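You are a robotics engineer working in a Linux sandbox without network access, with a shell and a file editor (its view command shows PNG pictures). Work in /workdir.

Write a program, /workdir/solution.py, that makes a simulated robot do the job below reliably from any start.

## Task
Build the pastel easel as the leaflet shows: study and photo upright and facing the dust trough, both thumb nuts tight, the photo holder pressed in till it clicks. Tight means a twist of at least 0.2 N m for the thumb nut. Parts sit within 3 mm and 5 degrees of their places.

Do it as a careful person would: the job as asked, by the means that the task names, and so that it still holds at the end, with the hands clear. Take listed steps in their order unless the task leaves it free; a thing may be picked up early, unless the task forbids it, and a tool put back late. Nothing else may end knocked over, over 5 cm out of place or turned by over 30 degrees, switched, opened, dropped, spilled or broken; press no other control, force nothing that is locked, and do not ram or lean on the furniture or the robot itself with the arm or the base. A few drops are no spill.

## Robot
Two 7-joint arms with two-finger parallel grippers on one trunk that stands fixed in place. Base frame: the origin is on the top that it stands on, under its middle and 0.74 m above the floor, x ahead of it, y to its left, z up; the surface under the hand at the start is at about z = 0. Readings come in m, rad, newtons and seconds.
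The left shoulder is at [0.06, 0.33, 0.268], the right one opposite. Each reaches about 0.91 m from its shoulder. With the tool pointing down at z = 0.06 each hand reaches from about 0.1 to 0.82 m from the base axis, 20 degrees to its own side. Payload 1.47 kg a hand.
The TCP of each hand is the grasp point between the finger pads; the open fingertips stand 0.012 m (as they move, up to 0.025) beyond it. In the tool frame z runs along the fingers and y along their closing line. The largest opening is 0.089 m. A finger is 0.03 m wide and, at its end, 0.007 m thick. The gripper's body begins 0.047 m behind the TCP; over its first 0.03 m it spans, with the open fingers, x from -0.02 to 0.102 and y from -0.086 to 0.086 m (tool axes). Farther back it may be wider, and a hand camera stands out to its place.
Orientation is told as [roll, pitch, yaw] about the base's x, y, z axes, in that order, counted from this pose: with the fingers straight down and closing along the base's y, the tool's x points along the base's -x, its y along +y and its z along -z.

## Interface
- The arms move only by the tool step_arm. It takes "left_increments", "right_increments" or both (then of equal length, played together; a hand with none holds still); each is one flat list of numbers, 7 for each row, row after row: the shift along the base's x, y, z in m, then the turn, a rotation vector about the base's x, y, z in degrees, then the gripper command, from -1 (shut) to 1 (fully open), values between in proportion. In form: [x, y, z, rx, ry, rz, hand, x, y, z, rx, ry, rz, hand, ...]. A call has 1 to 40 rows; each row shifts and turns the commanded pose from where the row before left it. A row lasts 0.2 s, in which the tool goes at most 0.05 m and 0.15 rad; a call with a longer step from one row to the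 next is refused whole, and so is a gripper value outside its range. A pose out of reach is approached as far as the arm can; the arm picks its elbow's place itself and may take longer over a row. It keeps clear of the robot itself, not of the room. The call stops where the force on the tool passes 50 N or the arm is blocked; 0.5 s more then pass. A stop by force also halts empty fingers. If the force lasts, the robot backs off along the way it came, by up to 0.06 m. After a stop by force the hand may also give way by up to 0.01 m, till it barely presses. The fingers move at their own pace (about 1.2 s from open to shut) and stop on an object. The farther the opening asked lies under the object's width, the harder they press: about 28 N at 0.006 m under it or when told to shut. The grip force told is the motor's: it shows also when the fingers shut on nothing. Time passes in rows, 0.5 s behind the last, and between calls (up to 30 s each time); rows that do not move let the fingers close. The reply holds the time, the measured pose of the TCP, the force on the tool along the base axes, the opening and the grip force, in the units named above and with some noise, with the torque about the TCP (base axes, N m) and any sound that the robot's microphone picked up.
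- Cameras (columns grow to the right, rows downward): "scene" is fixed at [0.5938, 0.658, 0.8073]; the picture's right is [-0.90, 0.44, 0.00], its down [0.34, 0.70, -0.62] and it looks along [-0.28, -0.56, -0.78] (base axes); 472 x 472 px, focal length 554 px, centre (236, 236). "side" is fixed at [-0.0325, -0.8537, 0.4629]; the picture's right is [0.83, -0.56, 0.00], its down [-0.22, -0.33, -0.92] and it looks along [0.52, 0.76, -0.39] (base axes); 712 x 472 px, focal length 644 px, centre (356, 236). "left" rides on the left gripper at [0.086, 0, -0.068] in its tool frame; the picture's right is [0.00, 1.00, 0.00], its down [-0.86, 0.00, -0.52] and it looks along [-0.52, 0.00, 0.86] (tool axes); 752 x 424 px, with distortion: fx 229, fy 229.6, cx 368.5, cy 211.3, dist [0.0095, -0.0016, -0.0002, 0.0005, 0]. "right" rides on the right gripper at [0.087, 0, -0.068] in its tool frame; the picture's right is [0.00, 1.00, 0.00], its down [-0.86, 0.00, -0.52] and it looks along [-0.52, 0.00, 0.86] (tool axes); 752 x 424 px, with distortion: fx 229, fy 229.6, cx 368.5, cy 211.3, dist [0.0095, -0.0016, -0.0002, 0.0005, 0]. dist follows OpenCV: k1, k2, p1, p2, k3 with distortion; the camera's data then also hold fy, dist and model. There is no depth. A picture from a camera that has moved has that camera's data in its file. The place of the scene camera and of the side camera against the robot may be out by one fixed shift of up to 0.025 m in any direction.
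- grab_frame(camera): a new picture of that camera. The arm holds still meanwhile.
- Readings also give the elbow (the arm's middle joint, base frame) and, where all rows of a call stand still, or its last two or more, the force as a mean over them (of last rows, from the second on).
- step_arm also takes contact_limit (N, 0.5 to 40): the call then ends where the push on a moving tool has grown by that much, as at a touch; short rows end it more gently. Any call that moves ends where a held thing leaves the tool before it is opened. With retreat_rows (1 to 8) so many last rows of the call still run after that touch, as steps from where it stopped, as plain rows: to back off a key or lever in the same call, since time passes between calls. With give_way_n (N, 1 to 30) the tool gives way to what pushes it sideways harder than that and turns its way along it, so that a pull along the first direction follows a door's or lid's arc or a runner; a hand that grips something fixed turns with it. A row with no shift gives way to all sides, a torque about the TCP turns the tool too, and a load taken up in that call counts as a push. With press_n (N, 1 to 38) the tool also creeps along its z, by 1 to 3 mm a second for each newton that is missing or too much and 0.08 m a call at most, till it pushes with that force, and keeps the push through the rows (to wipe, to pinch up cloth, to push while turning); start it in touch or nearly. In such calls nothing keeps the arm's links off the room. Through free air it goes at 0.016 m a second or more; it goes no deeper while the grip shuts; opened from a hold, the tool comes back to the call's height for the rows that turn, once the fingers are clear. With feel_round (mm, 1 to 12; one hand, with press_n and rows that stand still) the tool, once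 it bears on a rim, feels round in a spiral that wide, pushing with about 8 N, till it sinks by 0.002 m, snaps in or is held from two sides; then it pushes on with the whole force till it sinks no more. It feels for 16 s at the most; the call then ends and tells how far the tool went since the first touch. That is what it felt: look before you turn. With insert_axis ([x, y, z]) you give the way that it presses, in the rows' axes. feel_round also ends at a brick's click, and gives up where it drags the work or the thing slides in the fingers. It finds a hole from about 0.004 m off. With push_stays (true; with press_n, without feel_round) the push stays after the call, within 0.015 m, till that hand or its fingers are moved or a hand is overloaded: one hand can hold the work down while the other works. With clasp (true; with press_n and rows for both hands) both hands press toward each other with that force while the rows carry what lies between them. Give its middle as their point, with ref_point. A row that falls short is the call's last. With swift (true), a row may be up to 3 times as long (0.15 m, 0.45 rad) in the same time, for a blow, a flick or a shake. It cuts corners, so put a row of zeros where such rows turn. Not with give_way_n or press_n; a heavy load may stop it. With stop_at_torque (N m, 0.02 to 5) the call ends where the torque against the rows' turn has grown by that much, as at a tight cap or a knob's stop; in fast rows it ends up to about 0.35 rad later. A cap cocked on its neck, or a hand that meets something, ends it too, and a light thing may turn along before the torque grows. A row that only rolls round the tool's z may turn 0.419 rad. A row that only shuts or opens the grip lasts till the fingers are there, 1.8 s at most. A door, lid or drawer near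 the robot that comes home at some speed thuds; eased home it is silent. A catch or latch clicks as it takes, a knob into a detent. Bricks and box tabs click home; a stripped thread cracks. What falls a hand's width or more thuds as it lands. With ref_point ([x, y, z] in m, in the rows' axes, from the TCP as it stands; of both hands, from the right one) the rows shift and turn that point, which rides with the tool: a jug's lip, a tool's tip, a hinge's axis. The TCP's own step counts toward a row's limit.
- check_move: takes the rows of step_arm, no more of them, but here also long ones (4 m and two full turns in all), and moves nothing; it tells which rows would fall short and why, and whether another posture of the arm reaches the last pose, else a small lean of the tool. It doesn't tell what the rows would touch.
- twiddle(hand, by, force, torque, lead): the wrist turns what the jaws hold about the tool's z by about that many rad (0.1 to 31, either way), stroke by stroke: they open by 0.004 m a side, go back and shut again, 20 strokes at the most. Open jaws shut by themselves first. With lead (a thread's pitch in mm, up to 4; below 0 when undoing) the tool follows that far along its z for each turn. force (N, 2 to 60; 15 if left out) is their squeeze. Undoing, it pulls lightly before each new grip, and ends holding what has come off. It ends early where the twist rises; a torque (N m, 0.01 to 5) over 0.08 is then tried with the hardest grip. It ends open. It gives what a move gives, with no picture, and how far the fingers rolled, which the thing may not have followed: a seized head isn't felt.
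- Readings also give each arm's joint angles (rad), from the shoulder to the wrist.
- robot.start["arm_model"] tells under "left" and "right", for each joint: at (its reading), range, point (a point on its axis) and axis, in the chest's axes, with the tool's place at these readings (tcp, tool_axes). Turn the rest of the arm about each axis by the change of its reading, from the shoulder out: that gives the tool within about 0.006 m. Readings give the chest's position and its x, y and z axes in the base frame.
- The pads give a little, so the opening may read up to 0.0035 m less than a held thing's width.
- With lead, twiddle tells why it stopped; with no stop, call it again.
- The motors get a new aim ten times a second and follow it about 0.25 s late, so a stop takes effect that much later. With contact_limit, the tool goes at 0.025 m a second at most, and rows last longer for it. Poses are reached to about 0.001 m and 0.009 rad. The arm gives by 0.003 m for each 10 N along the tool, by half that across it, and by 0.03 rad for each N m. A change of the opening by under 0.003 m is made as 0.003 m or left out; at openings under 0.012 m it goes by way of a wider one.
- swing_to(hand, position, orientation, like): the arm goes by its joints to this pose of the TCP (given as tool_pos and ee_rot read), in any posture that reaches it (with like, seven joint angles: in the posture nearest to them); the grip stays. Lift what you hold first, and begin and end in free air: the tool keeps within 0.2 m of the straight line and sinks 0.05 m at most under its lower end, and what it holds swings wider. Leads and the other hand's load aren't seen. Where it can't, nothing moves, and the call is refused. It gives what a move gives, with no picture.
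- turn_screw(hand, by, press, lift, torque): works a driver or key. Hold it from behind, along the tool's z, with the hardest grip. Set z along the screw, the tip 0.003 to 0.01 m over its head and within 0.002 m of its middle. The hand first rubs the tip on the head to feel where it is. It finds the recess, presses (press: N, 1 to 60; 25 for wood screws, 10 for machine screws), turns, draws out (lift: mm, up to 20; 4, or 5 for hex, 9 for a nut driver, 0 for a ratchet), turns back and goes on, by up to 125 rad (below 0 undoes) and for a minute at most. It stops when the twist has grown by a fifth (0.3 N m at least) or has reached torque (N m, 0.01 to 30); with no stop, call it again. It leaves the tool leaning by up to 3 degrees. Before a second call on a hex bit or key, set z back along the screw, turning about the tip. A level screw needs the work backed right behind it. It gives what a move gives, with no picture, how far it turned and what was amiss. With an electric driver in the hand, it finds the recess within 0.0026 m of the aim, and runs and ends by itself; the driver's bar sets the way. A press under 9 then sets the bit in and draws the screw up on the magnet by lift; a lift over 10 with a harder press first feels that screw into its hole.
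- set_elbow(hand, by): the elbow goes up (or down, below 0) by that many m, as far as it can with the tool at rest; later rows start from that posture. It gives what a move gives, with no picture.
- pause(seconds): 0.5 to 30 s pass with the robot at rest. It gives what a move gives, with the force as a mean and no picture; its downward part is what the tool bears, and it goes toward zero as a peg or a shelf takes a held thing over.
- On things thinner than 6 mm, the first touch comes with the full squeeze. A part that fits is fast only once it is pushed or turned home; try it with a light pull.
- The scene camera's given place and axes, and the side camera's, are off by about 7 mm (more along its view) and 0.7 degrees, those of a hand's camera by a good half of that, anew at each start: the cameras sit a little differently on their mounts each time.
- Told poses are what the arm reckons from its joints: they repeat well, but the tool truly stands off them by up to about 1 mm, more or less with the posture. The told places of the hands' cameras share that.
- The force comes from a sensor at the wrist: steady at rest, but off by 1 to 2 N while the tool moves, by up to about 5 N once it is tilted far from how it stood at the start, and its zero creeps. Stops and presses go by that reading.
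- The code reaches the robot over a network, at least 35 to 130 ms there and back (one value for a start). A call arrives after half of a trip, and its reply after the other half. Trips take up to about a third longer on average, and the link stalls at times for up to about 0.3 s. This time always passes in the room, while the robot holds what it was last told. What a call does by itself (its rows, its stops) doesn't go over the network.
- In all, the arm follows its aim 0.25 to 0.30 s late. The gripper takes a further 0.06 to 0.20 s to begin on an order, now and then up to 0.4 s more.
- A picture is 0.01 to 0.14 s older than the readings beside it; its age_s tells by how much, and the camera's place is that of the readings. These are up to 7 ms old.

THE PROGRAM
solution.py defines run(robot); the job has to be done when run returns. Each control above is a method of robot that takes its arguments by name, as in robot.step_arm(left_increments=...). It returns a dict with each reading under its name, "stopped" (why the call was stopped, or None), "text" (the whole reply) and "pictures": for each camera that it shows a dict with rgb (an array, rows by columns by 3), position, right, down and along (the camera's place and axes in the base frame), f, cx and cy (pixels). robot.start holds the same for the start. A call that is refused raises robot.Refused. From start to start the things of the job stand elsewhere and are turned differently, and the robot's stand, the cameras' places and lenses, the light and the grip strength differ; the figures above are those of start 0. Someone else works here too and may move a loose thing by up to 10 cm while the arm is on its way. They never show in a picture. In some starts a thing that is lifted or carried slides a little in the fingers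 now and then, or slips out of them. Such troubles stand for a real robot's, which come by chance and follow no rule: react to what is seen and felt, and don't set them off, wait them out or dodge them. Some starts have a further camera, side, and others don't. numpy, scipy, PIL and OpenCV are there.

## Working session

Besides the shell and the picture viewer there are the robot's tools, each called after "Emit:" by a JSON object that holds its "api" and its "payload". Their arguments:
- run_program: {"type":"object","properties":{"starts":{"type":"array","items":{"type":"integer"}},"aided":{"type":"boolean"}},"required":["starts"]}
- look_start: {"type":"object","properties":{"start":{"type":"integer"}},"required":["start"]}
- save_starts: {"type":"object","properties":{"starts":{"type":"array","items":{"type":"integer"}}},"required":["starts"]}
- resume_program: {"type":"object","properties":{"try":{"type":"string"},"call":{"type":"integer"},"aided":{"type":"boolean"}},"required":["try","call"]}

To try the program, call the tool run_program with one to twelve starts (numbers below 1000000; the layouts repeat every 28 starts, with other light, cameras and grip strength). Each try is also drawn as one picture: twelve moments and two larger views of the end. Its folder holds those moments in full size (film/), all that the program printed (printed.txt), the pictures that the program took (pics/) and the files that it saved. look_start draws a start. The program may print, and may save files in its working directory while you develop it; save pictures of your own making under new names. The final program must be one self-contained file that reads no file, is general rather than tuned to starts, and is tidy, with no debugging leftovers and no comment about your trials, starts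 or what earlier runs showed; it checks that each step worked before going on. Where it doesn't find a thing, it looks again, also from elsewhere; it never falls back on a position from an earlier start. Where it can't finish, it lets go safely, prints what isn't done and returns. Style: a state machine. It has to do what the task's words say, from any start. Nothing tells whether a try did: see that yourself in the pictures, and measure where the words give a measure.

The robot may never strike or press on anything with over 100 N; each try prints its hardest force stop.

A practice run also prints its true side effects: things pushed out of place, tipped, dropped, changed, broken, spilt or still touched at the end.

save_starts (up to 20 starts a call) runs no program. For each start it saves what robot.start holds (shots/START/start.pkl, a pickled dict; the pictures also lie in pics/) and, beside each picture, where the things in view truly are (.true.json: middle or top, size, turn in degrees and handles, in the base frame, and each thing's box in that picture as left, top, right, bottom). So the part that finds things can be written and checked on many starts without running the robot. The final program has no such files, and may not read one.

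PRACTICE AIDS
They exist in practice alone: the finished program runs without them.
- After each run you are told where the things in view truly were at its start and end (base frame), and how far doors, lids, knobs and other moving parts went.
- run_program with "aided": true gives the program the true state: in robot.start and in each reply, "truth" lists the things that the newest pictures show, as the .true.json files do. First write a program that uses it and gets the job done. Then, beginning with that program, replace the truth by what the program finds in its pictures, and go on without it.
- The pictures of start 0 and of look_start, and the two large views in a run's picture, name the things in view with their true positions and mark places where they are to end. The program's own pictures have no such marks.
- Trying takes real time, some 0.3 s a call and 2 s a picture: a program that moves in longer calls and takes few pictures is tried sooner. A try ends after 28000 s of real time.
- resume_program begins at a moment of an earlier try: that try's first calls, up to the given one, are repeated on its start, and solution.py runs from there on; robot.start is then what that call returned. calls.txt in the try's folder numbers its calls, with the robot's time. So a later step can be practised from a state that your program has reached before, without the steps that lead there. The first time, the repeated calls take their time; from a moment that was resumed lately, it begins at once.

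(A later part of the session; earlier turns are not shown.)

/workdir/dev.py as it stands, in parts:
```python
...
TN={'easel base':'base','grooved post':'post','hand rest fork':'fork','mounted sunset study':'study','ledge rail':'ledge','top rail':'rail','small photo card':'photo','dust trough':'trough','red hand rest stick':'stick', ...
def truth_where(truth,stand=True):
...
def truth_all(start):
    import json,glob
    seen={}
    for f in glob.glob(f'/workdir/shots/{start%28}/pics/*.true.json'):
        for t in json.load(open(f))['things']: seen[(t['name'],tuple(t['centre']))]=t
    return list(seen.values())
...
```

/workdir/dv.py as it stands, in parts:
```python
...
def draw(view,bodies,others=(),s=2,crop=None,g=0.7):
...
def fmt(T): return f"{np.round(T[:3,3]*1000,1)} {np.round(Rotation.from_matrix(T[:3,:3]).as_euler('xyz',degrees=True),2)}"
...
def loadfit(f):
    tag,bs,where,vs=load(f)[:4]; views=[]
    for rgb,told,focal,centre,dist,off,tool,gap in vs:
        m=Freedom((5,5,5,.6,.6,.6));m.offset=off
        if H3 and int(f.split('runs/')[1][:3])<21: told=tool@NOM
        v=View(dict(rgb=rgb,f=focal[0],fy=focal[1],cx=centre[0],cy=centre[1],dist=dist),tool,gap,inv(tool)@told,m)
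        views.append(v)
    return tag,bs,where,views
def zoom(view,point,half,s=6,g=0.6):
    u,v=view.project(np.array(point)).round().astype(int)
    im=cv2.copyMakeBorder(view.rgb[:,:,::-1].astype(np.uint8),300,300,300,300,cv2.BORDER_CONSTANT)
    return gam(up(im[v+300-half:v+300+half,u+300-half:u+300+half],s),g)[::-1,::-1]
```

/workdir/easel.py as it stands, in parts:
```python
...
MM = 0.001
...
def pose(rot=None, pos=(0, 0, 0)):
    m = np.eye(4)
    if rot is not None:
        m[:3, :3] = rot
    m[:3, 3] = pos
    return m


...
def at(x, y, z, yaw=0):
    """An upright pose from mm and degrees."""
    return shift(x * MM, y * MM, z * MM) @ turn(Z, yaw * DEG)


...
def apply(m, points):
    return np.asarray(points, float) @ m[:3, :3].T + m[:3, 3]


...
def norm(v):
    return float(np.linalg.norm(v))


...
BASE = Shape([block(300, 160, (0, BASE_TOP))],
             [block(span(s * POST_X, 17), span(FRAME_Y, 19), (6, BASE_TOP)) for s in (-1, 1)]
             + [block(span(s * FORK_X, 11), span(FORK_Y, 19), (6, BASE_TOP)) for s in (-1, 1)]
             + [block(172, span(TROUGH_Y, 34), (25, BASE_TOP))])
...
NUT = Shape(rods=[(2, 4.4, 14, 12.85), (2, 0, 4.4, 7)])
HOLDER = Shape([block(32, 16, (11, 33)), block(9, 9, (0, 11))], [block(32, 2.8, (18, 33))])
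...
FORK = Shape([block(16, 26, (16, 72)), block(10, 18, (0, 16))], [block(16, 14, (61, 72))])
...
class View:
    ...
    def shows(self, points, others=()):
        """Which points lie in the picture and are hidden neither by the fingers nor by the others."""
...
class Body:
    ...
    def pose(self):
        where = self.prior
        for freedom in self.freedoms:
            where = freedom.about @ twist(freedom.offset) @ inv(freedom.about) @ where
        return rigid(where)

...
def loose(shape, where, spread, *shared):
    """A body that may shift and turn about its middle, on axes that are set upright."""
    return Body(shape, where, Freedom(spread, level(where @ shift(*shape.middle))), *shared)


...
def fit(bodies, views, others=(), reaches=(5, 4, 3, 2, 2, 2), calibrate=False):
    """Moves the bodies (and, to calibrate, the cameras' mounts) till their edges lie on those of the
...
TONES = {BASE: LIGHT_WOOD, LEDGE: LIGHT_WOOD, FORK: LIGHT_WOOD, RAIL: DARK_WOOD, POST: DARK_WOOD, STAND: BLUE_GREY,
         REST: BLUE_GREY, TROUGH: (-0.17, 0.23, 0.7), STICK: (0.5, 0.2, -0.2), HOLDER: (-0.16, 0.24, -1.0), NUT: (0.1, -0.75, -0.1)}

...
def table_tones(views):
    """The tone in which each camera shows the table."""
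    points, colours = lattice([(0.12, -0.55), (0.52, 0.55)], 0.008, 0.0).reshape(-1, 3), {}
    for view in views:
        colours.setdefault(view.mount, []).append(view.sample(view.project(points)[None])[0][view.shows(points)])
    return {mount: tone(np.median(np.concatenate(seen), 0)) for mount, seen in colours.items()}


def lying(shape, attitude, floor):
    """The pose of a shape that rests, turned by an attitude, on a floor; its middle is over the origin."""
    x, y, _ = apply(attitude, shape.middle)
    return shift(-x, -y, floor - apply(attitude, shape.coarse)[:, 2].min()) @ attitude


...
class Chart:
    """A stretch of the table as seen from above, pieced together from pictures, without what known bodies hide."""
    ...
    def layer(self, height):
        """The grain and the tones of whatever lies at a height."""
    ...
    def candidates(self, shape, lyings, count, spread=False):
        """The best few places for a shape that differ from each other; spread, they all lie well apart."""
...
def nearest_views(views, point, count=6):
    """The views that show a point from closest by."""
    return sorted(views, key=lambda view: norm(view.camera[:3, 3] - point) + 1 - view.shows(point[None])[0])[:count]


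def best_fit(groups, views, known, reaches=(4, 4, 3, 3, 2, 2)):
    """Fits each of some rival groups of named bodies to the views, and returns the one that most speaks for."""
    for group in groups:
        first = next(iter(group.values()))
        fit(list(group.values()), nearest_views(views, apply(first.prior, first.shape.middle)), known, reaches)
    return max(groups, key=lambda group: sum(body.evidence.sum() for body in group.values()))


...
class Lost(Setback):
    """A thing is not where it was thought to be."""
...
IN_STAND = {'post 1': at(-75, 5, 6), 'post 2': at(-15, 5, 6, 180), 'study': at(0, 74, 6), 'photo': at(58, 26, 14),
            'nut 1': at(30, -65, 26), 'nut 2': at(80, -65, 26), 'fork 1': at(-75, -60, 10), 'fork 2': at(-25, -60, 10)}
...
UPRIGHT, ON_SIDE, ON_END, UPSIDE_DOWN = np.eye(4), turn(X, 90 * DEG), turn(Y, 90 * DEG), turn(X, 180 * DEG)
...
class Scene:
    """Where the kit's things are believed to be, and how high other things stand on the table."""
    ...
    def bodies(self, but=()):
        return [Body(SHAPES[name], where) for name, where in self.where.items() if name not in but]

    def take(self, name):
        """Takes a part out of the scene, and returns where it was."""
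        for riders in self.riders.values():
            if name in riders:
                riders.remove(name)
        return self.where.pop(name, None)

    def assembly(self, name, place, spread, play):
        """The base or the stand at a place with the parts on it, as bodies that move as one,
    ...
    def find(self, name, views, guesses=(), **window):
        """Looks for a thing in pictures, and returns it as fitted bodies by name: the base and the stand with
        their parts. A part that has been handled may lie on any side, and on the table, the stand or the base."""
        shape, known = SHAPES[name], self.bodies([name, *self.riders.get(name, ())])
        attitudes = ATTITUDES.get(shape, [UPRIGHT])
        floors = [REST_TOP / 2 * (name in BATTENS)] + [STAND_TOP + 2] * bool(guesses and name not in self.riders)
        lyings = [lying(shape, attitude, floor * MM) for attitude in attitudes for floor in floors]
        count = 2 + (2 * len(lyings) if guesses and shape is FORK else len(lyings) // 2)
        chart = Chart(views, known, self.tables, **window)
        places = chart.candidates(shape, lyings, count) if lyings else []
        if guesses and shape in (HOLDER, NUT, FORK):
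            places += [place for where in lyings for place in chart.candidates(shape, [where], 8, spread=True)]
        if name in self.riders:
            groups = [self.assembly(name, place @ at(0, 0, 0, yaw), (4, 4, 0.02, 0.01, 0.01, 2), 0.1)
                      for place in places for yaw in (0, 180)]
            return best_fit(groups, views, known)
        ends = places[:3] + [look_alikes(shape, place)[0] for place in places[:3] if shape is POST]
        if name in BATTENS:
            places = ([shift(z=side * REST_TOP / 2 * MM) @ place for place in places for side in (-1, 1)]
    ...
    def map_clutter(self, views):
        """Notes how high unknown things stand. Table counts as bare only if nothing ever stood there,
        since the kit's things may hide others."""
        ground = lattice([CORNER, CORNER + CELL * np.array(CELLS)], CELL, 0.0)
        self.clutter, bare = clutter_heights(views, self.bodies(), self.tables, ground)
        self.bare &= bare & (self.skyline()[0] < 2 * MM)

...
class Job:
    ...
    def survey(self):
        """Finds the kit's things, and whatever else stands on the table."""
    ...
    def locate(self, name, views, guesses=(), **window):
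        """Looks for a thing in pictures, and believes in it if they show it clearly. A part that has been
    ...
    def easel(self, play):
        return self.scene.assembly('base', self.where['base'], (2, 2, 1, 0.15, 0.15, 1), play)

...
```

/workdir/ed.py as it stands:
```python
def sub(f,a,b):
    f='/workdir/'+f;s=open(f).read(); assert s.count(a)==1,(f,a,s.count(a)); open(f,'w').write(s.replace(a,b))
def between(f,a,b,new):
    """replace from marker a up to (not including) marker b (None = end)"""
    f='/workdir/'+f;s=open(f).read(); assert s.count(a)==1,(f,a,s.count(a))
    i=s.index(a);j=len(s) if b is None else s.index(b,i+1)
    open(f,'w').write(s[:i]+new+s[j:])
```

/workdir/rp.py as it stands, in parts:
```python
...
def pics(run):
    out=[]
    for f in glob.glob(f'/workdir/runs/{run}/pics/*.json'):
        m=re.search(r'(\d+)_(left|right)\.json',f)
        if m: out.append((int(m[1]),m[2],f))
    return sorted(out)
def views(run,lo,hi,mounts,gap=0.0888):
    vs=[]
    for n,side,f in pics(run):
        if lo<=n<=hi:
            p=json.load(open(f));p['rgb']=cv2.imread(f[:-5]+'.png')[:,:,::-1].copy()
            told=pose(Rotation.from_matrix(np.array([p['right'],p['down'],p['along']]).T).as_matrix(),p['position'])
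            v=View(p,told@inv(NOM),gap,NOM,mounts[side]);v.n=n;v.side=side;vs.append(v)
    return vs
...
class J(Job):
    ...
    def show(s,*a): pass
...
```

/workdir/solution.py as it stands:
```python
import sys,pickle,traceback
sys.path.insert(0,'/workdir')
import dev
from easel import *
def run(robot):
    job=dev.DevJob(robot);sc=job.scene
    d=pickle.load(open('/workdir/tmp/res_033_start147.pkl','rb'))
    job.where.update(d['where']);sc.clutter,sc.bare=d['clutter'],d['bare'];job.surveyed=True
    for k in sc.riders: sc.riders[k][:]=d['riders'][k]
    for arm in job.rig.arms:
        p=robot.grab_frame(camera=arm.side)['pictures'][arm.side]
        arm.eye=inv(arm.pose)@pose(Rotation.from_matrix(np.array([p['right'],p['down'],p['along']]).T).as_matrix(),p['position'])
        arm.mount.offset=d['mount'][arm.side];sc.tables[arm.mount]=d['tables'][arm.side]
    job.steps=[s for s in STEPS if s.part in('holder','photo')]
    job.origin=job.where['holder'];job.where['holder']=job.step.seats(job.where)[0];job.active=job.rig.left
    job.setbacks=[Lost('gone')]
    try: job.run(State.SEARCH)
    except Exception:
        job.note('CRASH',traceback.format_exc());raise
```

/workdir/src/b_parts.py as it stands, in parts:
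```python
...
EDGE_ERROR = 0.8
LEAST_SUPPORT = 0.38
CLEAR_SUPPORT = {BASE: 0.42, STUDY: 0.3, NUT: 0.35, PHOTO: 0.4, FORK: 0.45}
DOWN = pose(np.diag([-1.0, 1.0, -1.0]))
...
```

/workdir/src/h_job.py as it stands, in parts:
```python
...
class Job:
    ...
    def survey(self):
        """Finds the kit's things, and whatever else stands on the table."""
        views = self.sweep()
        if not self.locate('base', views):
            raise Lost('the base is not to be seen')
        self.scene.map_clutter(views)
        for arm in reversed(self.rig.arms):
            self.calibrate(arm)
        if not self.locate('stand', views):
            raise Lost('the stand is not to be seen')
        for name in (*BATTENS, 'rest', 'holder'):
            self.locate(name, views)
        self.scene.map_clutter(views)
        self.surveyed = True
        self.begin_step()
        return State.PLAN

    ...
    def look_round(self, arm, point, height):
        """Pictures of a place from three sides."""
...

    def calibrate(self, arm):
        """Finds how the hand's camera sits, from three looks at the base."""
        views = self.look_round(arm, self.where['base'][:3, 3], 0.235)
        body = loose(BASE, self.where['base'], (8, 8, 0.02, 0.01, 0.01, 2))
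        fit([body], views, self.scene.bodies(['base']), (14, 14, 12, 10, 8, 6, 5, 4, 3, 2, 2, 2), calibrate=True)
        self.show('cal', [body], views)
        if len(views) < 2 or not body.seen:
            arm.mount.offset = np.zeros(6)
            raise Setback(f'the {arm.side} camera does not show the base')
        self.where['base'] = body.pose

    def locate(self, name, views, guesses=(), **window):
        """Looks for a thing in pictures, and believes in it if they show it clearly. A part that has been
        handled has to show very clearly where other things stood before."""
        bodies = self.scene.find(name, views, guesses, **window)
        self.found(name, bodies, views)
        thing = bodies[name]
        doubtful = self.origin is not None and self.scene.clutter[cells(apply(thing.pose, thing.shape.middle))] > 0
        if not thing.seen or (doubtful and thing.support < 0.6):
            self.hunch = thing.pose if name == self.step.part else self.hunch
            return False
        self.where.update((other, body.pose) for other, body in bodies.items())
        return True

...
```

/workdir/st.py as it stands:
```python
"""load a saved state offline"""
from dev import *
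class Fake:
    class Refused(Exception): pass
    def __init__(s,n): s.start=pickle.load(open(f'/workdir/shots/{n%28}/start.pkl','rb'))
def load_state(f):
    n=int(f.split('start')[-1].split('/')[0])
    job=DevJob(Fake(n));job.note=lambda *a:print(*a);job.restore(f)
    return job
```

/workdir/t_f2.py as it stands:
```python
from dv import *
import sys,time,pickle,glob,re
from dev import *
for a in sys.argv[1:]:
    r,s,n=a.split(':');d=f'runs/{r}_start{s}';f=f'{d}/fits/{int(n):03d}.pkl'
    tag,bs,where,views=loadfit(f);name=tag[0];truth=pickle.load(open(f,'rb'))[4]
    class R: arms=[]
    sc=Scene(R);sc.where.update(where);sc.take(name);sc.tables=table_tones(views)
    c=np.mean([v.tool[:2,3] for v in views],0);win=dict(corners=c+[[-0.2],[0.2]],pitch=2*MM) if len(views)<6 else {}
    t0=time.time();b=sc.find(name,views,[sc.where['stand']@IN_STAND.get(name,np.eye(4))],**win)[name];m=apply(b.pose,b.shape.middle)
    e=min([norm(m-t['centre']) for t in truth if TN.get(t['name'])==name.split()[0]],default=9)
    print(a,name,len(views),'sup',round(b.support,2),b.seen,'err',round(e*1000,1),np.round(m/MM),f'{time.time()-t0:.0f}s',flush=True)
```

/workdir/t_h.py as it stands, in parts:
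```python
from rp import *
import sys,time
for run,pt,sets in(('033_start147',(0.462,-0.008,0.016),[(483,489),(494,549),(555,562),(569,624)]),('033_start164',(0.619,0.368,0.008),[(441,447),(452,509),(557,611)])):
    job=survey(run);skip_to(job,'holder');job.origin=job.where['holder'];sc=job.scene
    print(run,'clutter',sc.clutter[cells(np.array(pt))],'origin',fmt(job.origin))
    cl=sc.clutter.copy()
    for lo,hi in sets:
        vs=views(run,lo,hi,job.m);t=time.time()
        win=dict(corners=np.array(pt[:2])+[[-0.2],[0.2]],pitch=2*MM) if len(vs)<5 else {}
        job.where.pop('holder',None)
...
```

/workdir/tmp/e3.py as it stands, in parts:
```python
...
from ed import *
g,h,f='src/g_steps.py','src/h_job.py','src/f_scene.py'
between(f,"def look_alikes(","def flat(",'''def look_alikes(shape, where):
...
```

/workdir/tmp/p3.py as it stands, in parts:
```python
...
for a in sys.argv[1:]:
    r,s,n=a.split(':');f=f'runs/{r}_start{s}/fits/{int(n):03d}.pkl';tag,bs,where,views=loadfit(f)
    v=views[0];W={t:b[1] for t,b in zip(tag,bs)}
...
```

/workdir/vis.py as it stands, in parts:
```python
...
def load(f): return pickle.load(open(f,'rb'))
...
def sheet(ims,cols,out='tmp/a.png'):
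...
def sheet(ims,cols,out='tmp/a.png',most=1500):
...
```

```bash
cd /workdir && cp final.py solution.py && cp final.py tmp/final_v3.py && cat > t_s2.py <<'E'
import rp,sys,numpy as np
from easel import *
from dev import truth_all,truth_where
for run in sys.argv[1:]:
    try: job=rp.survey(run)
    except AssertionError: print(run,'views differ');continue
    W=truth_where(truth_all(int(run.split('start')[1])));b=job.out['holder']
    e=norm(apply(b.pose,HOLDER.middle)-apply(W['holder'],HOLDER.middle))/MM if 'holder' in W else -1
    print(run,{n:round(x.support,2) for n,x in job.out.items() if not x.seen},'holder',round(b.support,2),round(e,1),flush=True)
E
export OMP_NUM_THREADS=1 OPENBLAS_NUM_THREADS=1
(timeout 400 python t_s2.py $(ls runs | grep ^033_) > tmp/s1.txt 2>&1 &  timeout 400 python t_s2.py $(ls runs | grep ^031_) > tmp/s2.txt 2>&1; wait); cat tmp/s1.txt tmp/s2.txt
```

```text
033_start140 {'rest': np.float64(0.25)} holder 0.81 0.7
033_start141 {} holder 0.81 1.2
Traceback (most recent call last):
  File "/workdir/t_s2.py", line 5, in <module>
    try: job=rp.survey(run)
             ~~~~~~~~~^^^^^
  File "/workdir/rp.py", line 33, in survey
    job.survey();return job
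    ~~~~~~~~~~^^
  File "/workdir/easel.py", line 1649, in survey
    raise Lost('the base is not to be seen')
easel.Lost: the base is not to be seen
031_start104 {'holder': np.float64(0.43)} holder 0.43 189.5
031_start107 {} holder 0.8 1.6
031_start111 {} holder 0.8 1.4
031_start114 {'rest': np.float64(0.35)} holder 0.84 2.0
031_start116 {} holder 0.79 0.7
031_start117 {} holder 0.8 1.4
031_start90 {'rest': np.float64(0.24)} holder 0.87 0.6
031_start92 {} holder 0.76 0.8
031_start93 {} holder 0.83 0.9
031_start95 {'rest': np.float64(0.26)} holder 0.86 2.1
031_start96 {} holder 0.79 0.9
031_start97 {} holder 0.75 0.3
```

```bash
cd /workdir && export OMP_NUM_THREADS=1 OPENBLAS_NUM_THREADS=1; (timeout 400 python dry.py $(seq 0 13) > tmp/d1.txt 2>&1 & timeout 400 python dry.py $(seq 14 27) > tmp/d2.txt 2>&1; wait); cat tmp/d1.txt tmp/d2.txt | awk '{h="";for(i=1;i<=NF;i++) if($i ~ /^holder/) h=h" "$i; print $1,h,$(NF-3)}' | tr '\n' ';'; python -m pyflakes final.py 2>&1 | head
```

```text
0  holder>:0.2l0 holder:2.7l2 DONE;1  holder:2.8l2 DONE;2  holder:1.9l3 DONE;3  holder:2.5l2 DONE;4  holder>:0.2l40 holder:1.0l1 DONE;5  holder:2.0l3 holder:4.3r3 DONE;6  holder:1.6l2 DONE;7  holder:7.7l2 DONE;8  holder:4.2l1 holder:4.5l2 holder:4.4l1 DONE;9  holder>:0.3l80 holder:2.3l3 DONE;10  holder>:0.1l0 holder:1.7l2 DONE;11  holder:1.6l2 DONE;12  holder:5.0r1 DONE;13  holder:7.4l1 DONE;14  holder:2.4l3 DONE;15  holder:3.0l2 DONE;16  holder>:3.0l56 holder:1.3l1 DONE;17  holder>:0.3l120 holder:2.5r3 holder:4.5l3 DONE;18  holder:1.6l1 DONE;19  holder:3.8l1 DONE;20  holder:1.6l3 DONE;21  holder>:0.9l2 holder:2.3l2 DONE;22  holder:4.2l3 holder:2.4l3 DONE;23  holder>:0.1l0 holder:1.1r1 DONE;24  holder>:2.6l12 holder:1.0l1 DONE;25  holder>:0.1l80 holder:1.5l3 DONE;26  holder>:1.8l122 holder:1.5l1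 DONE;27  holder:2.1l2 DONE;
python3.13: No module named pyflakes
```

```bash
cd /workdir && export OMP_NUM_THREADS=1; cat > t_s3.py <<'E'
import rp,sys,numpy as np,easel
from easel import *
from dev import truth_all,truth_where
from dv import *
run='031_start104'
W=truth_where(truth_all(104));pt=apply(W['holder'],HOLDER.middle);print(pt)
for t in((-0.17,0.25,-0.8),(-0.16,0.24,-1.0)):
    easel.TONES[HOLDER]=t;job=rp.survey(run);b=job.out['holder'];print(t,round(b.support,2),apply(b.pose,HOLDER.middle))
ch=Chart(job.sv,job.scene.bodies(['holder']),job.scene.tables);ij=((pt[:2]-ch.corners[0])/ch.pitch).astype(int);print(ch.layer(0.016)[ij[0],ij[1]])
ims=[np.ascontiguousarray(zoom(v,pt,35,3)) for v in job.sv if v.shows(pt[None])[0]]
sheet(ims,5,'tmp/a.png')
E
python t_s3.py; awk '{printf "%s:%s:%s ",$1,$2,substr($4,1,2)}' runs/033_start143/calls.txt | cut -c1-2200; echo; ls runs/033_start143/pics | grep png | sort -n | head -50 | tr '\n' ' '
```

```text
[0.38  0.056 0.008]
(-0.17, 0.25, -0.8) 0.82 [0.38  0.055 0.008]
(-0.16, 0.24, -1.0) 0.43 [0.475 0.22  0.017]
[-0.111 -0.378 -0.174  0.262 -0.653]
1:0.8:st 2:1.6:st 3:1.8:ch 4:9.0:st 5:9.1:ch 6:12.9:st 7:13.0:gr 8:13.1:ch 9:15.9:st 10:16.0:gr 11:16.1:ch 12:18.9:st 13:19.0:gr 14:19.1:ch 15:22.9:st 16:23.0:gr 17:23.1:ch 18:25.9:st 19:26.1:gr 20:26.2:ch 21:29.0:st 22:29.1:gr 23:29.2:ch 24:32.2:st 25:32.3:gr 26:32.4:ch 27:35.2:st 28:35.3:gr 29:35.4:ch 30:38.2:st 31:38.3:gr 32:38.5:ch 33:42.1:st 34:43.5:se 35:43.6:ch 36:51.2:st 37:51.3:gr 38:51.4:ch 39:54.2:st 40:54.3:gr 41:54.4:ch 42:57.2:st 43:57.3:gr 44:57.6:ch 45:61.4:st 46:61.5:gr 47:61.6:ch 48:64.4:st 49:64.5:gr 50:64.6:ch 51:67.4:st 52:67.5:gr 53:67.6:ch 54:70.6:st 55:70.7:gr 56:70.8:ch 57:73.6:st 58:73.7:gr 59:73.8:ch 60:76.6:st 61:76.7:gr 62:81.4:ch 63:89.2:st 64:89.3:gr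 65:89.4:ch 66:93.8:st 67:95.2:st 68:96.5:st 69:96.5:gr 70:96.7:ch 71:101.1:st 72:101.2:gr 73:101.4:ch 74:109.6:st 75:110.9:se 76:111.0:ch 77:119.0:st 78:119.1:gr 79:119.2:ch 80:123.6:st 81:123.7:gr 82:123.8:ch 83:128.2:st 84:128.3:gr 85:150.3:ch 86:155.5:st 87:155.6:gr 88:155.7:ch 89:159.5:st 90:159.6:gr 91:159.8:ch 92:161.4:st 93:162.2:st 94:165.0:st 95:166.4:st 96:168.4:st 97:168.6:ch 98:177.2:st 99:178.6:st 100:179.8:st 101:179.9:gr 102:182.8:st 103:182.9:gr 104:184.9:st 105:187.8:st 106:188.8:st 107:189.8:st 108:190.6:st 109:193.5:st 110:194.8:st 111:196.2:st 112:196.3:ch 113:200.1:st 114:200.2:gr 115:200.5:ch 116:205.2:st 117:205.2:gr 118:205.3:ch 119:209.2:st 120:209.2:gr 121:209.4:ch 122:211.0:st 123:211.8:st 124:214.6:st 125:216.0:st 126:218.0:st 127:218.1:ch 128:222.5:st 129:223.8:st 130:223.8:gr 131:226.9:st 132:227.0:gr 133:229.0:st 134:231.8:st 135:232.8:st 136:233.9:st 137:234.7:st 138:237.3:st 139:238.5:st 140:240.0:st 141:240.1:ch 142:243.7:st 143:243.8:gr 144:244.0:ch 145:251.8:st 146:251.9:ch 147:259.4:st 148:259.5:gr 149:259.6:ch 150:263.4:st 151:263.5:gr 152:263.7:ch 153:265.3:st 154:266.1:st 155:269.1:st 156:270.5:st 157:272.6:st 158:272.7:ch 159:279.1:st 160:280.3:st 161:280.4:gr 162:283.1:st 163:283.2:gr 164:284.6:st 165:287.4:st 166:287.5:gr 167:290.2:st 168:291.2:st 169:292.1:st 170:294.9:st 171:295.9:st 172:296.7:st 173:299.5:st 174:300.5:st 175:301.4:st 176:303.2:st 177:304.2:st 178:305.0:st 179:308.0:st 180:309.0:st 181:311.8:st 182:311.9:ch 183:315.6:st 184:

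000_left.png 000_right.png 000_scene.png 000_side.png 008_left.png 012_left.png 015_left.png 019_left.png 022_left.png 026_left.png 029_left.png 033_left.png 036_left.png 044_right.png 047_right.png 051_right.png 054_right.png 058_right.png 061_right.png 065_right.png 068_right.png 072_right.png 076_right.png 082_right.png 086_right.png 094_left.png 097_left.png 101_left.png 105_left.png 109_left.png 122_left.png 124_left.png 137_left.png 140_left.png 143_left.png 155_left.png 157_left.png 169_left.png 175_right.png 178_right.png 190_right.png 192_right.png 195_right.png 215_right.png 221_left.png 224_left.png 235_left.png 237_left.png 240_left.png 256_left.png 
```

View /workdir/tmp/a.png

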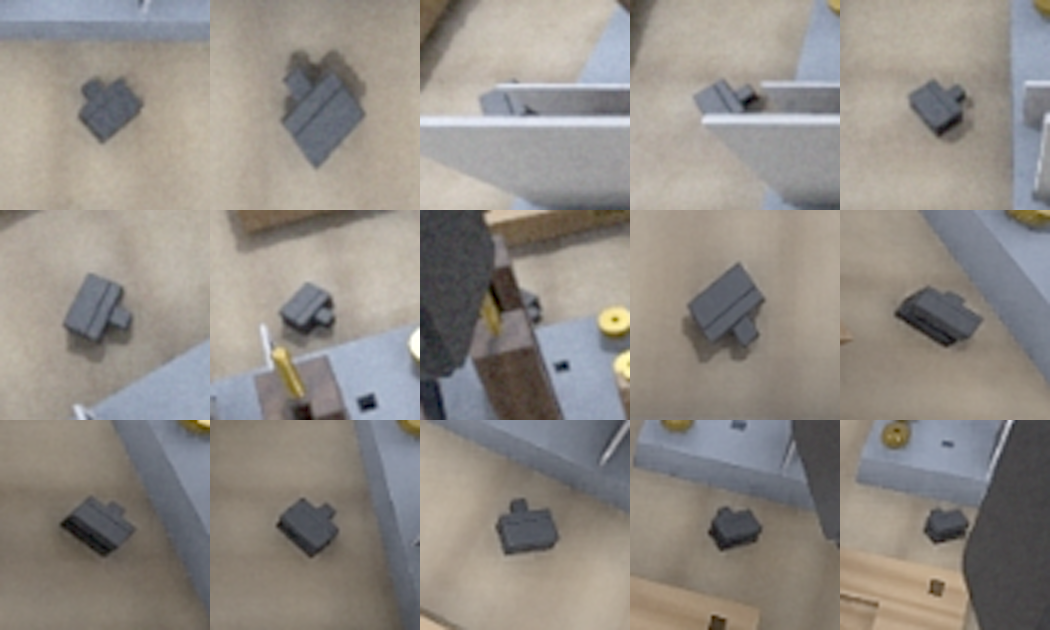

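```bash
cd /workdir && export OMP_NUM_THREADS=1; python - <<'E'
from ed import *
sub('src/d_find.py',"HOLDER: (-0.16, 0.24, -1.0)","HOLDER: (-0.17, 0.25, -0.85)")
sub('src/f_scene.py',"        if guesses and shape in (HOLDER, NUT, FORK):","        if shape in (HOLDER, NUT, FORK):")
E
python build.py; cat > t_s4.py <<'E'
import rp,sys,numpy as np,easel
from easel import *
from dev import truth_all,truth_where
from dv import *
from st import Fake
run='033_start143';W=truth_where(truth_all(143));print(fmt(W['base']))
job=rp.J(Fake(143%28));job.out={};job.m={a.side:a.mount for a in job.rig.arms}
vs=rp.views(run,1,72,job.m);job.scene.tables.update(table_tones(vs))
print(job.locate('base',vs));b=job.out['base'];print(b.support,fmt(b.pose),b.tally)
ch=Chart(vs,[],job.scene.tables)
for p in ch.candidates(BASE,[lying(BASE,UPRIGHT,0)],4): print(fmt(p))
sheet([draw(v,[b],s=1) for v in nearest_views(vs,b.pose[:3,3])],2,'tmp/a.png')
E
python t_s4.py
```

```text
[257.  56.   0.] [ 0.  0. -6.]
False
0.412466001733359 [259.5  59.2   0. ] [ 0.   -0.   -6.75] [[ 46.654 240.   ]
 [ 82.152 174.   ]
 [ 90.409 319.   ]
 [124.435 308.   ]
 [232.52  317.   ]
 [120.485 331.   ]]
[261.2  58.8   0. ] [ 0.    0.   -7.11]
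[261.2  53.8   0. ] [  0.     0.   175.26]
[261.2  46.3   0. ] [0.   0.   2.37]
[286.2  56.3   0. ] [ 0.    0.   -7.11]
```

View /workdir/tmp/a.png

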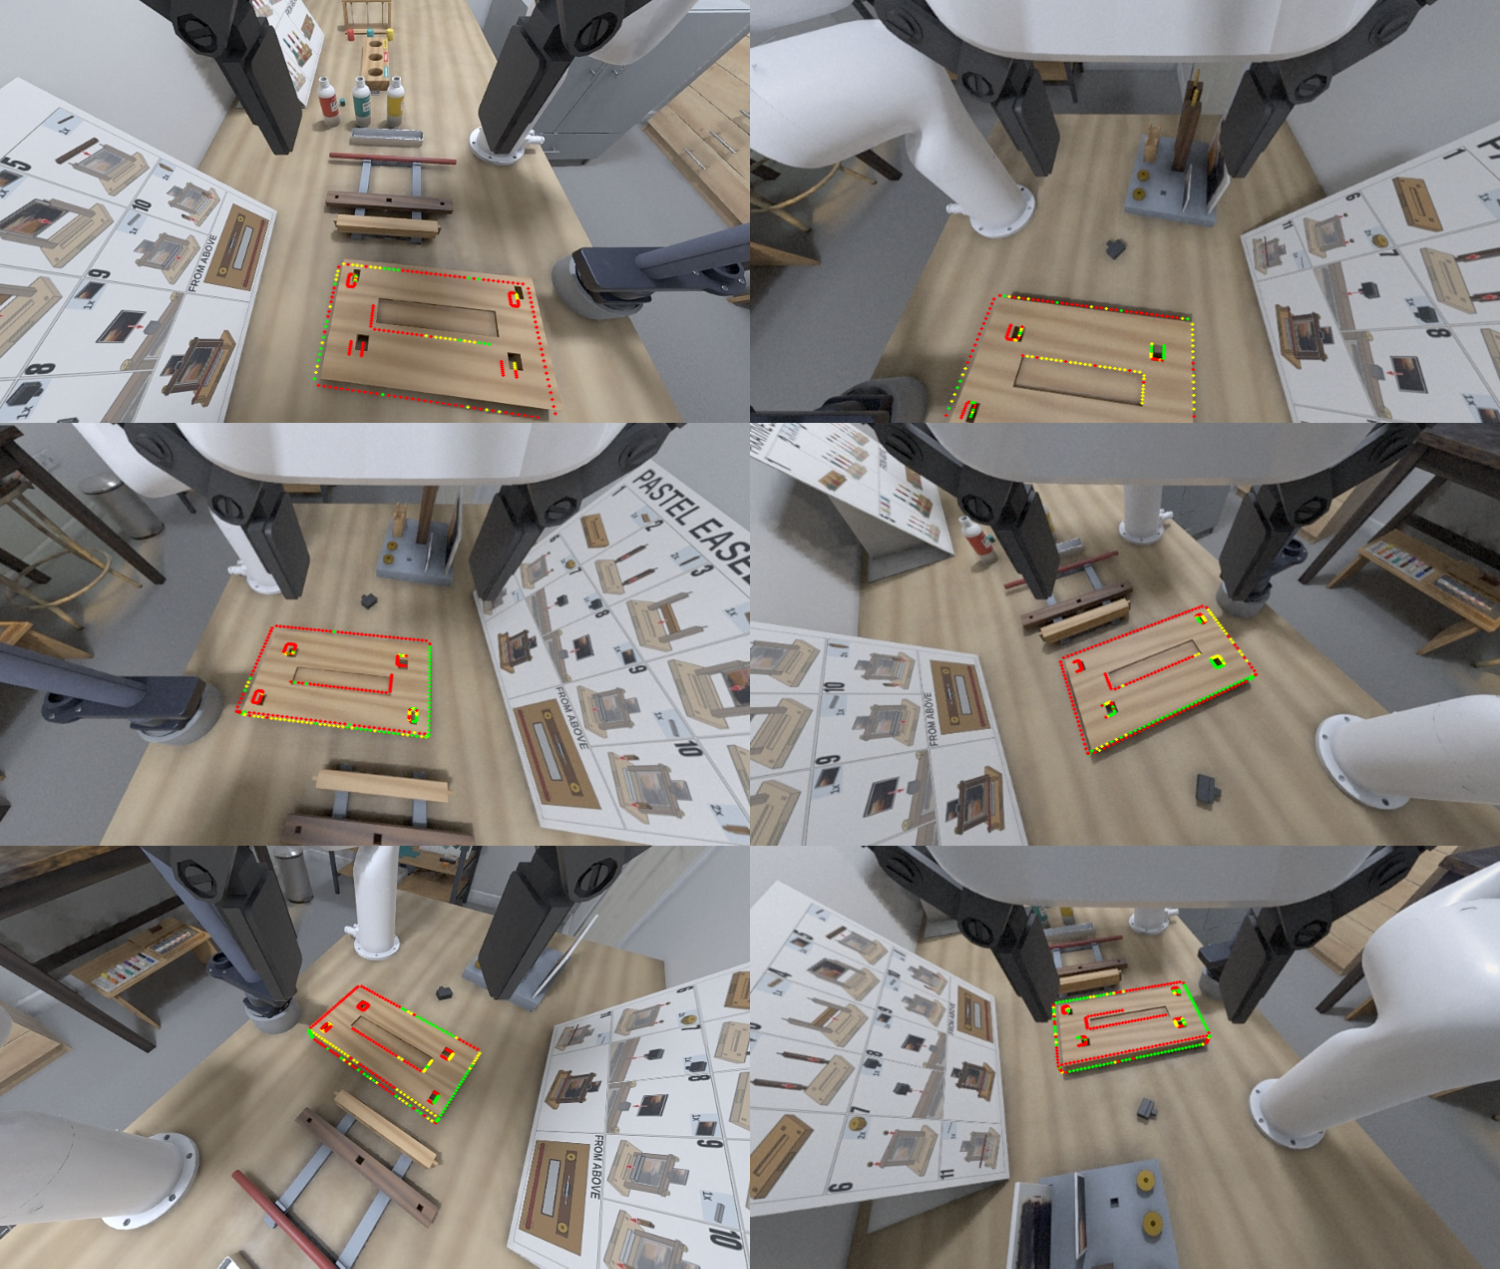

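```bash
cd /workdir && export OMP_NUM_THREADS=1 OPENBLAS_NUM_THREADS=1; cat > t_s5.py <<'E'
import rp,sys,numpy as np,easel
from easel import *
from st import Fake
for run in sys.argv[1:]:
    s=int(run.split('start')[1]);job=rp.J(Fake(s%28));m={a.side:a.mount for a in job.rig.arms}
    ns=[n for n,_,_ in rp.pics(run) if n>0];vs=rp.views(run,1,ns[23],m);job.scene.tables.update(table_tones(vs[:18]))
    b=job.scene.find('base',vs[:18])['base'];o=[]
    g=job.scene.assembly('base',b.pose@at(0,0,0,180),(4,4,.02,.01,.01,2),0.1);best_fit([g],vs[:18],[])
    for yaw in(0,180):
        m['right'].offset=np.zeros(6);c=loose(BASE,b.pose@at(0,0,0,yaw),(8,8,0.02,0.01,0.01,2))
        fit([c],vs[18:21],[],(14,14,12,10,8,6,5,4,3,2,2,2),calibrate=True);o.append(c.support)
    print(run,f'far {b.support:.2f} flip {g["base"].support:.2f}  cal {o[0]:.2f} flip {o[1]:.2f}',flush=True)
E
(python t_s5.py $(ls runs | grep ^033_) > tmp/s1.txt 2>&1 &  python t_s5.py $(ls runs | grep ^031_) > tmp/s2.txt 2>&1; wait); cat tmp/s1.txt tmp/s2.txt
```

```text
033_start140 far 0.58 flip 0.32  cal 0.87 flip 0.43
033_start141 far 0.73 flip 0.39  cal 0.93 flip 0.43
033_start143 far 0.41 flip 0.29  cal 0.92 flip 0.41
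033_start147 far 0.78 flip 0.38  cal 0.91 flip 0.47
033_start150 far 0.58 flip 0.31  cal 0.91 flip 0.42
033_start156 far 0.54 flip 0.27  cal 0.91 flip 0.44
033_start157 far 0.76 flip 0.42  cal 0.91 flip 0.41
033_start158 far 0.51 flip 0.30  cal 0.91 flip 0.44
033_start161 far 0.86 flip 0.47  cal 0.92 flip 0.48
033_start164 far 0.51 flip 0.31  cal 0.93 flip 0.43
033_start166 far 0.56 flip 0.30  cal 0.90 flip 0.40
033_start167 far 0.51 flip 0.28  cal 0.86 flip 0.41
031_start104 far 0.80 flip 0.42  cal 0.92 flip 0.47
031_start107 far 0.77 flip 0.36  cal 0.87 flip 0.41
031_start111 far 0.59 flip 0.35  cal 0.92 flip 0.42
031_start114 far 0.73 flip 0.40  cal 0.86 flip 0.40
031_start116 far 0.51 flip 0.29  cal 0.92 flip 0.42
031_start117 far 0.83 flip 0.41  cal 0.91 flip 0.42
031_start90 far 0.58 flip 0.30  cal 0.91 flip 0.42
031_start92 far 0.69 flip 0.33  cal 0.88 flip 0.41
031_start93 far 0.79 flip 0.37  cal 0.93 flip 0.47
031_start95 far 0.58 flip 0.33  cal 0.90 flip 0.42
031_start96 far 0.65 flip 0.34  cal 0.91 flip 0.43
031_start97 far 0.72 flip 0.36  cal 0.87 flip 0.40
```

```bash
cd /workdir && export OMP_NUM_THREADS=1 OPENBLAS_NUM_THREADS=1; for f in runs/02[0-9]_*/log.txt runs/032*/log.txt; do awk '/== PLAN/{exit} /^ +base +sup/{print $3}' $f; done | sort -n | awk '{a[NR]=$1} END{print NR,a[1],a[2],a[3],a[4],a[int(NR/2)]}'; python - <<'E'
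from ed import *
f='src/h_job.py'
sub(f,"""        if not self.locate('base', views):
            raise Lost('the base is not to be seen')
        self.scene.map_clutter(views)
        for arm in reversed""","""        self.where['base'] = self.scene.find('base', views)['base'].pose
        self.scene.map_clutter(views)
        for arm in reversed""")
between(f,"    def calibrate(self, arm):","    def locate",'''    def calibrate(self, arm):
        """Makes sure of the base and which way it faces from three close looks, and finds how the hand's camera sits."""
        views = self.look_round(arm, self.where['base'][:3, 3], 0.235)
        for yaw in (0, 180) if len(views) > 1 else ():
            body = loose(BASE, self.where['base'] @ at(0, 0, 0, yaw), (8, 8, 0.02, 0.01, 0.01, 2))
            fit([body], views, self.scene.bodies(['base']), (14, 14, 12, 10, 8, 6, 5, 4, 3, 2, 2, 2), calibrate=True)
            self.show('cal', [body], views)
            if body.support > SURE_SUPPORT:
                self.where['base'] = body.pose
                return
            arm.mount.offset = np.zeros(6)
        raise Lost(f'the {arm.side} camera does not show the base')

''')
sub(f,"(doubtful and thing.support < 0.6)","(doubtful and thing.support < SURE_SUPPORT)")
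sub('src/b_parts.py',"LEAST_SUPPORT = 0.38\n","LEAST_SUPPORT, SURE_SUPPORT = 0.38, 0.6\n")
E
python build.py; sed -i "s/    assert \[v.side\[0\] for v in vs\].*/    job.cal={s:[v for v in vs[18:] if v.side==s][:3] for s in('left','right')}/" rp.py
(timeout 500 python t_s2.py $(ls runs | grep ^033_) > tmp/s1.txt 2>&1 &  timeout 500 python t_s2.py $(ls runs | grep ^031_) > tmp/s2.txt 2>&1; wait); cat tmp/s1.txt tmp/s2.txt
```

```text
161 0.82 0.82 0.83 0.84 0.90
033_start140 {'rest': np.float64(0.25)} holder 0.81 0.7
033_start141 {} holder 0.81 1.2
033_start143 {} holder 0.82 1.1
033_start147 {} holder 0.82 1.3
033_start150 {} holder 0.83 1.0
033_start156 {} holder 0.64 3.0
033_start157 {} holder 0.8 1.3
033_start158 {} holder 0.79 1.0
033_start161 {} holder 0.82 0.7
033_start164 {} holder 0.85 1.2
033_start166 {'rest': np.float64(0.25)} holder 0.73 1.9
033_start167 {} holder 0.75 0.8
031_start104 {} holder 0.82 0.9
031_start107 {} holder 0.8 1.6
031_start111 {} holder 0.8 1.4
031_start114 {'rest': np.float64(0.35)} holder 0.84 2.0
031_start116 {} holder 0.79 0.7
031_start117 {} holder 0.8 1.4
031_start90 {'rest': np.float64(0.24)} holder 0.87 0.6
031_start92 {} holder 0.76 0.8
031_start93 {} holder 0.83 0.9
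031_start95 {'rest': np.float64(0.26)} holder 0.86 2.1
031_start96 {} holder 0.8 0.8
031_start97 {} holder 0.75 0.3
```

```bash
cd /workdir && export OMP_NUM_THREADS=1 OPENBLAS_NUM_THREADS=1; (python t_h.py > tmp/s1.txt 2>&1 & python t_f2.py 028:65:13 028:66:17 028:67:14 028:68:15 032:122:13 032:128:13 032:128:15 029:75:44 029:77:88 029:77:90 032:120:13 032:123:19 028:69:13 > tmp/s2.txt 2>&1; wait); cat tmp/s1.txt tmp/s2.txt
```

```text
033_start147 clutter 0.0 origin [488.   76.3   8. ] [90.   -0.    6.83]
483 489 3 True 0.8 160.0 [462.2  -7.9  16. ] [124.71  90.   171.43] 2.6s
494 549 18 True 0.79 484.0 [461.5  -6.6  16. ] [123.44  90.   168.38] 11.8s
555 562 3 True 0.73 267.0 [461.1  -5.8  16. ] [102.34  90.   144.94] 2.8s
569 624 18 True 0.72 428.0 [461.6  -6.3  16. ] [ 75.53  90.   119.58] 11.2s
033_start164 clutter 0.29000000000000004 origin [199.1 436.7   8. ] [ 90.     0.   -34.96]
441 447 3 True 0.79 257.0 [618.7 367.3   8. ] [ 90.    -0.   -74.17] 2.6s
452 509 18 True 0.72 497.0 [619.1 367.5   8. ] [ 90.    -0.   -74.84] 12.0s
557 611 18 False 0.58 477.0 [618.9 367.3   8. ] [ 90.    -0.   -74.23] 11.8s
028:65:13 fork 1 3 sup 0.85 True err 1.4 [405. 177.  38.] 4s
028:66:17 fork 1 18 sup 0.72 True err 0.4 [227. 184.   8.] 14s
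028:67:14 fork 1 3 sup 0.52 True err 136.6 [ 380. -236.   13.] 4s
028:68:15 fork 1 3 sup 0.81 True err 0.5 [318. 316.  34.] 4s
032:122:13 fork 1 3 sup 0.74 True err 0.6 [205. 200.   8.] 4s
032:128:13 fork 1 3 sup 0.79 True err 1.1 [228. 108.  37.] 4s
032:128:15 fork 1 18 sup 0.71 True err 1.1 [227. 108.  37.] 14s
029:75:44 nut 1 3 sup 0.94 True err 1.9 [296. 315.  31.] 1s
029:77:88 holder 3 sup 0.82 True err 0.9 [359.   1.  36.] 2s
029:77:90 holder 18 sup 0.77 True err 1.0 [359.  -0.  34.] 11s
032:120:13 post 1 3 sup 0.27 False err 126.8 [408. 273.  37.] 3s
032:123:19 post 2 3 sup 0.32 False err 167.8 [ 259. -144.   31.] 3s
028:69:13 trough 3 sup 0.73 True err 0.1 [478. -55.  11.] 1s
```

```bash
cd /workdir && export OMP_NUM_THREADS=1 OPENBLAS_NUM_THREADS=1; cat > t_f3.py <<'E'
import sys,importlib.util,time,pickle
from dv import loadfit
from dev import TN
import easel,numpy as np
sp=importlib.util.spec_from_file_location('old','/workdir/tmp/final_v2.py');old=importlib.util.module_from_spec(sp);sys.modules['old']=old;sp.loader.exec_module(old)
for a in sys.argv[1:]:
    r,s,n=a.split(':');f=f'runs/{r}_start{s}/fits/{int(n):03d}.pkl'
    tag,bs,where,views=loadfit(f);name=tag[0];truth=pickle.load(open(f,'rb'))[4];o=[]
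    for M in(old,easel):
        class R: arms=[]
        sc=M.Scene(R);sc.where.update(where);sc.take(name);sc.tables=M.table_tones(views)
        c=np.mean([v.tool[:2,3] for v in views],0);win=dict(corners=c+[[-0.2],[0.2]],pitch=.002) if len(views)<6 else {}
        b=sc.find(name,views,[sc.where['stand']@M.IN_STAND.get(name,np.eye(4))],**win)[name];m=M.apply(b.pose,b.shape.middle)
        T=[t['centre'] for t in truth if TN.get(t['name'])==name.split()[0]]
        e=min([np.linalg.norm(m-t) for t in T],default=9);o.append(f'{b.support:.2f} err {e*1000:.0f}')
    print(a,name,len(views),'old',o[0],'new',o[1],T,flush=True)
E
(python t_f3.py 028:67:14 032:120:13 032:123:19 028:61:13 028:63:13 028:64:13 > tmp/s1.txt 2>&1 & python t_f3.py 032:121:13 032:124:19 032:125:19 032:127:19 027:52:19 028:62:13 028:60:13 > tmp/s2.txt 2>&1; wait); cat tmp/s1.txt tmp/s2.txt
```

```text
028:67:14 fork 1 3 old 0.39 err 157 new 0.52 err 137 [[0.353, -0.107, 0.05], [0.345, 0.225, 0.046]]
032:120:13 post 1 3 old 0.27 err 127 new 0.27 err 127 [[0.453, 0.162, 0.098], [0.327, 0.344, 0.104]]
032:123:19 post 2 3 old 0.32 err 168 new 0.32 err 168 [[0.336, -0.016, 0.108], [0.234, 0.027, 0.128]]
028:61:13 post 1 3 old 0.65 err 1 new 0.65 err 1 [[0.321, 0.132, 0.039], [0.367, 0.251, 0.104]]
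028:63:13 post 1 3 old 0.31 err 110 new 0.31 err 110 [[0.38, 0.109, 0.108], [0.398, 0.303, 0.104]]
028:64:13 post 1 3 old 0.77 err 2 new 0.26 err 148 [[0.371, 0.107, 0.034], [0.327, 0.344, 0.104]]
032:121:13 post 1 3 old 0.11 err 59 new 0.11 err 59 [[0.239, -0.033, 0.128], [0.37, 0.243, 0.104]]
032:124:19 post 2 3 old 0.30 err 124 new 0.30 err 124 [[0.251, -0.06, 0.108], [0.46, 0.126, 0.098]]
032:125:19 post 2 3 old 0.40 err 231 new 0.43 err 212 [[0.372, 0.124, 0.108], [0.277, 0.053, 0.128]]
032:127:19 post 2 3 old 0.52 err 186 new 0.52 err 186 [[0.384, 0.094, 0.108], [0.39, -0.11, 0.108]]
027:52:19 post 2 3 old 0.73 err 2 new 0.73 err 2 [[0.362, 0.086, 0.108], [0.123, 0.019, 0.046]]
028:62:13 post 1 3 old 0.32 err 136 new 0.32 err 136 [[0.29, 0.28, 0.124], [0.281, 0.315, 0.104]]
028:60:13 post 1 3 old 0.33 err 174 new 0.33 err 174 [[0.469, 0.287, 0.098], [0.343, 0.445, 0.104]]
```

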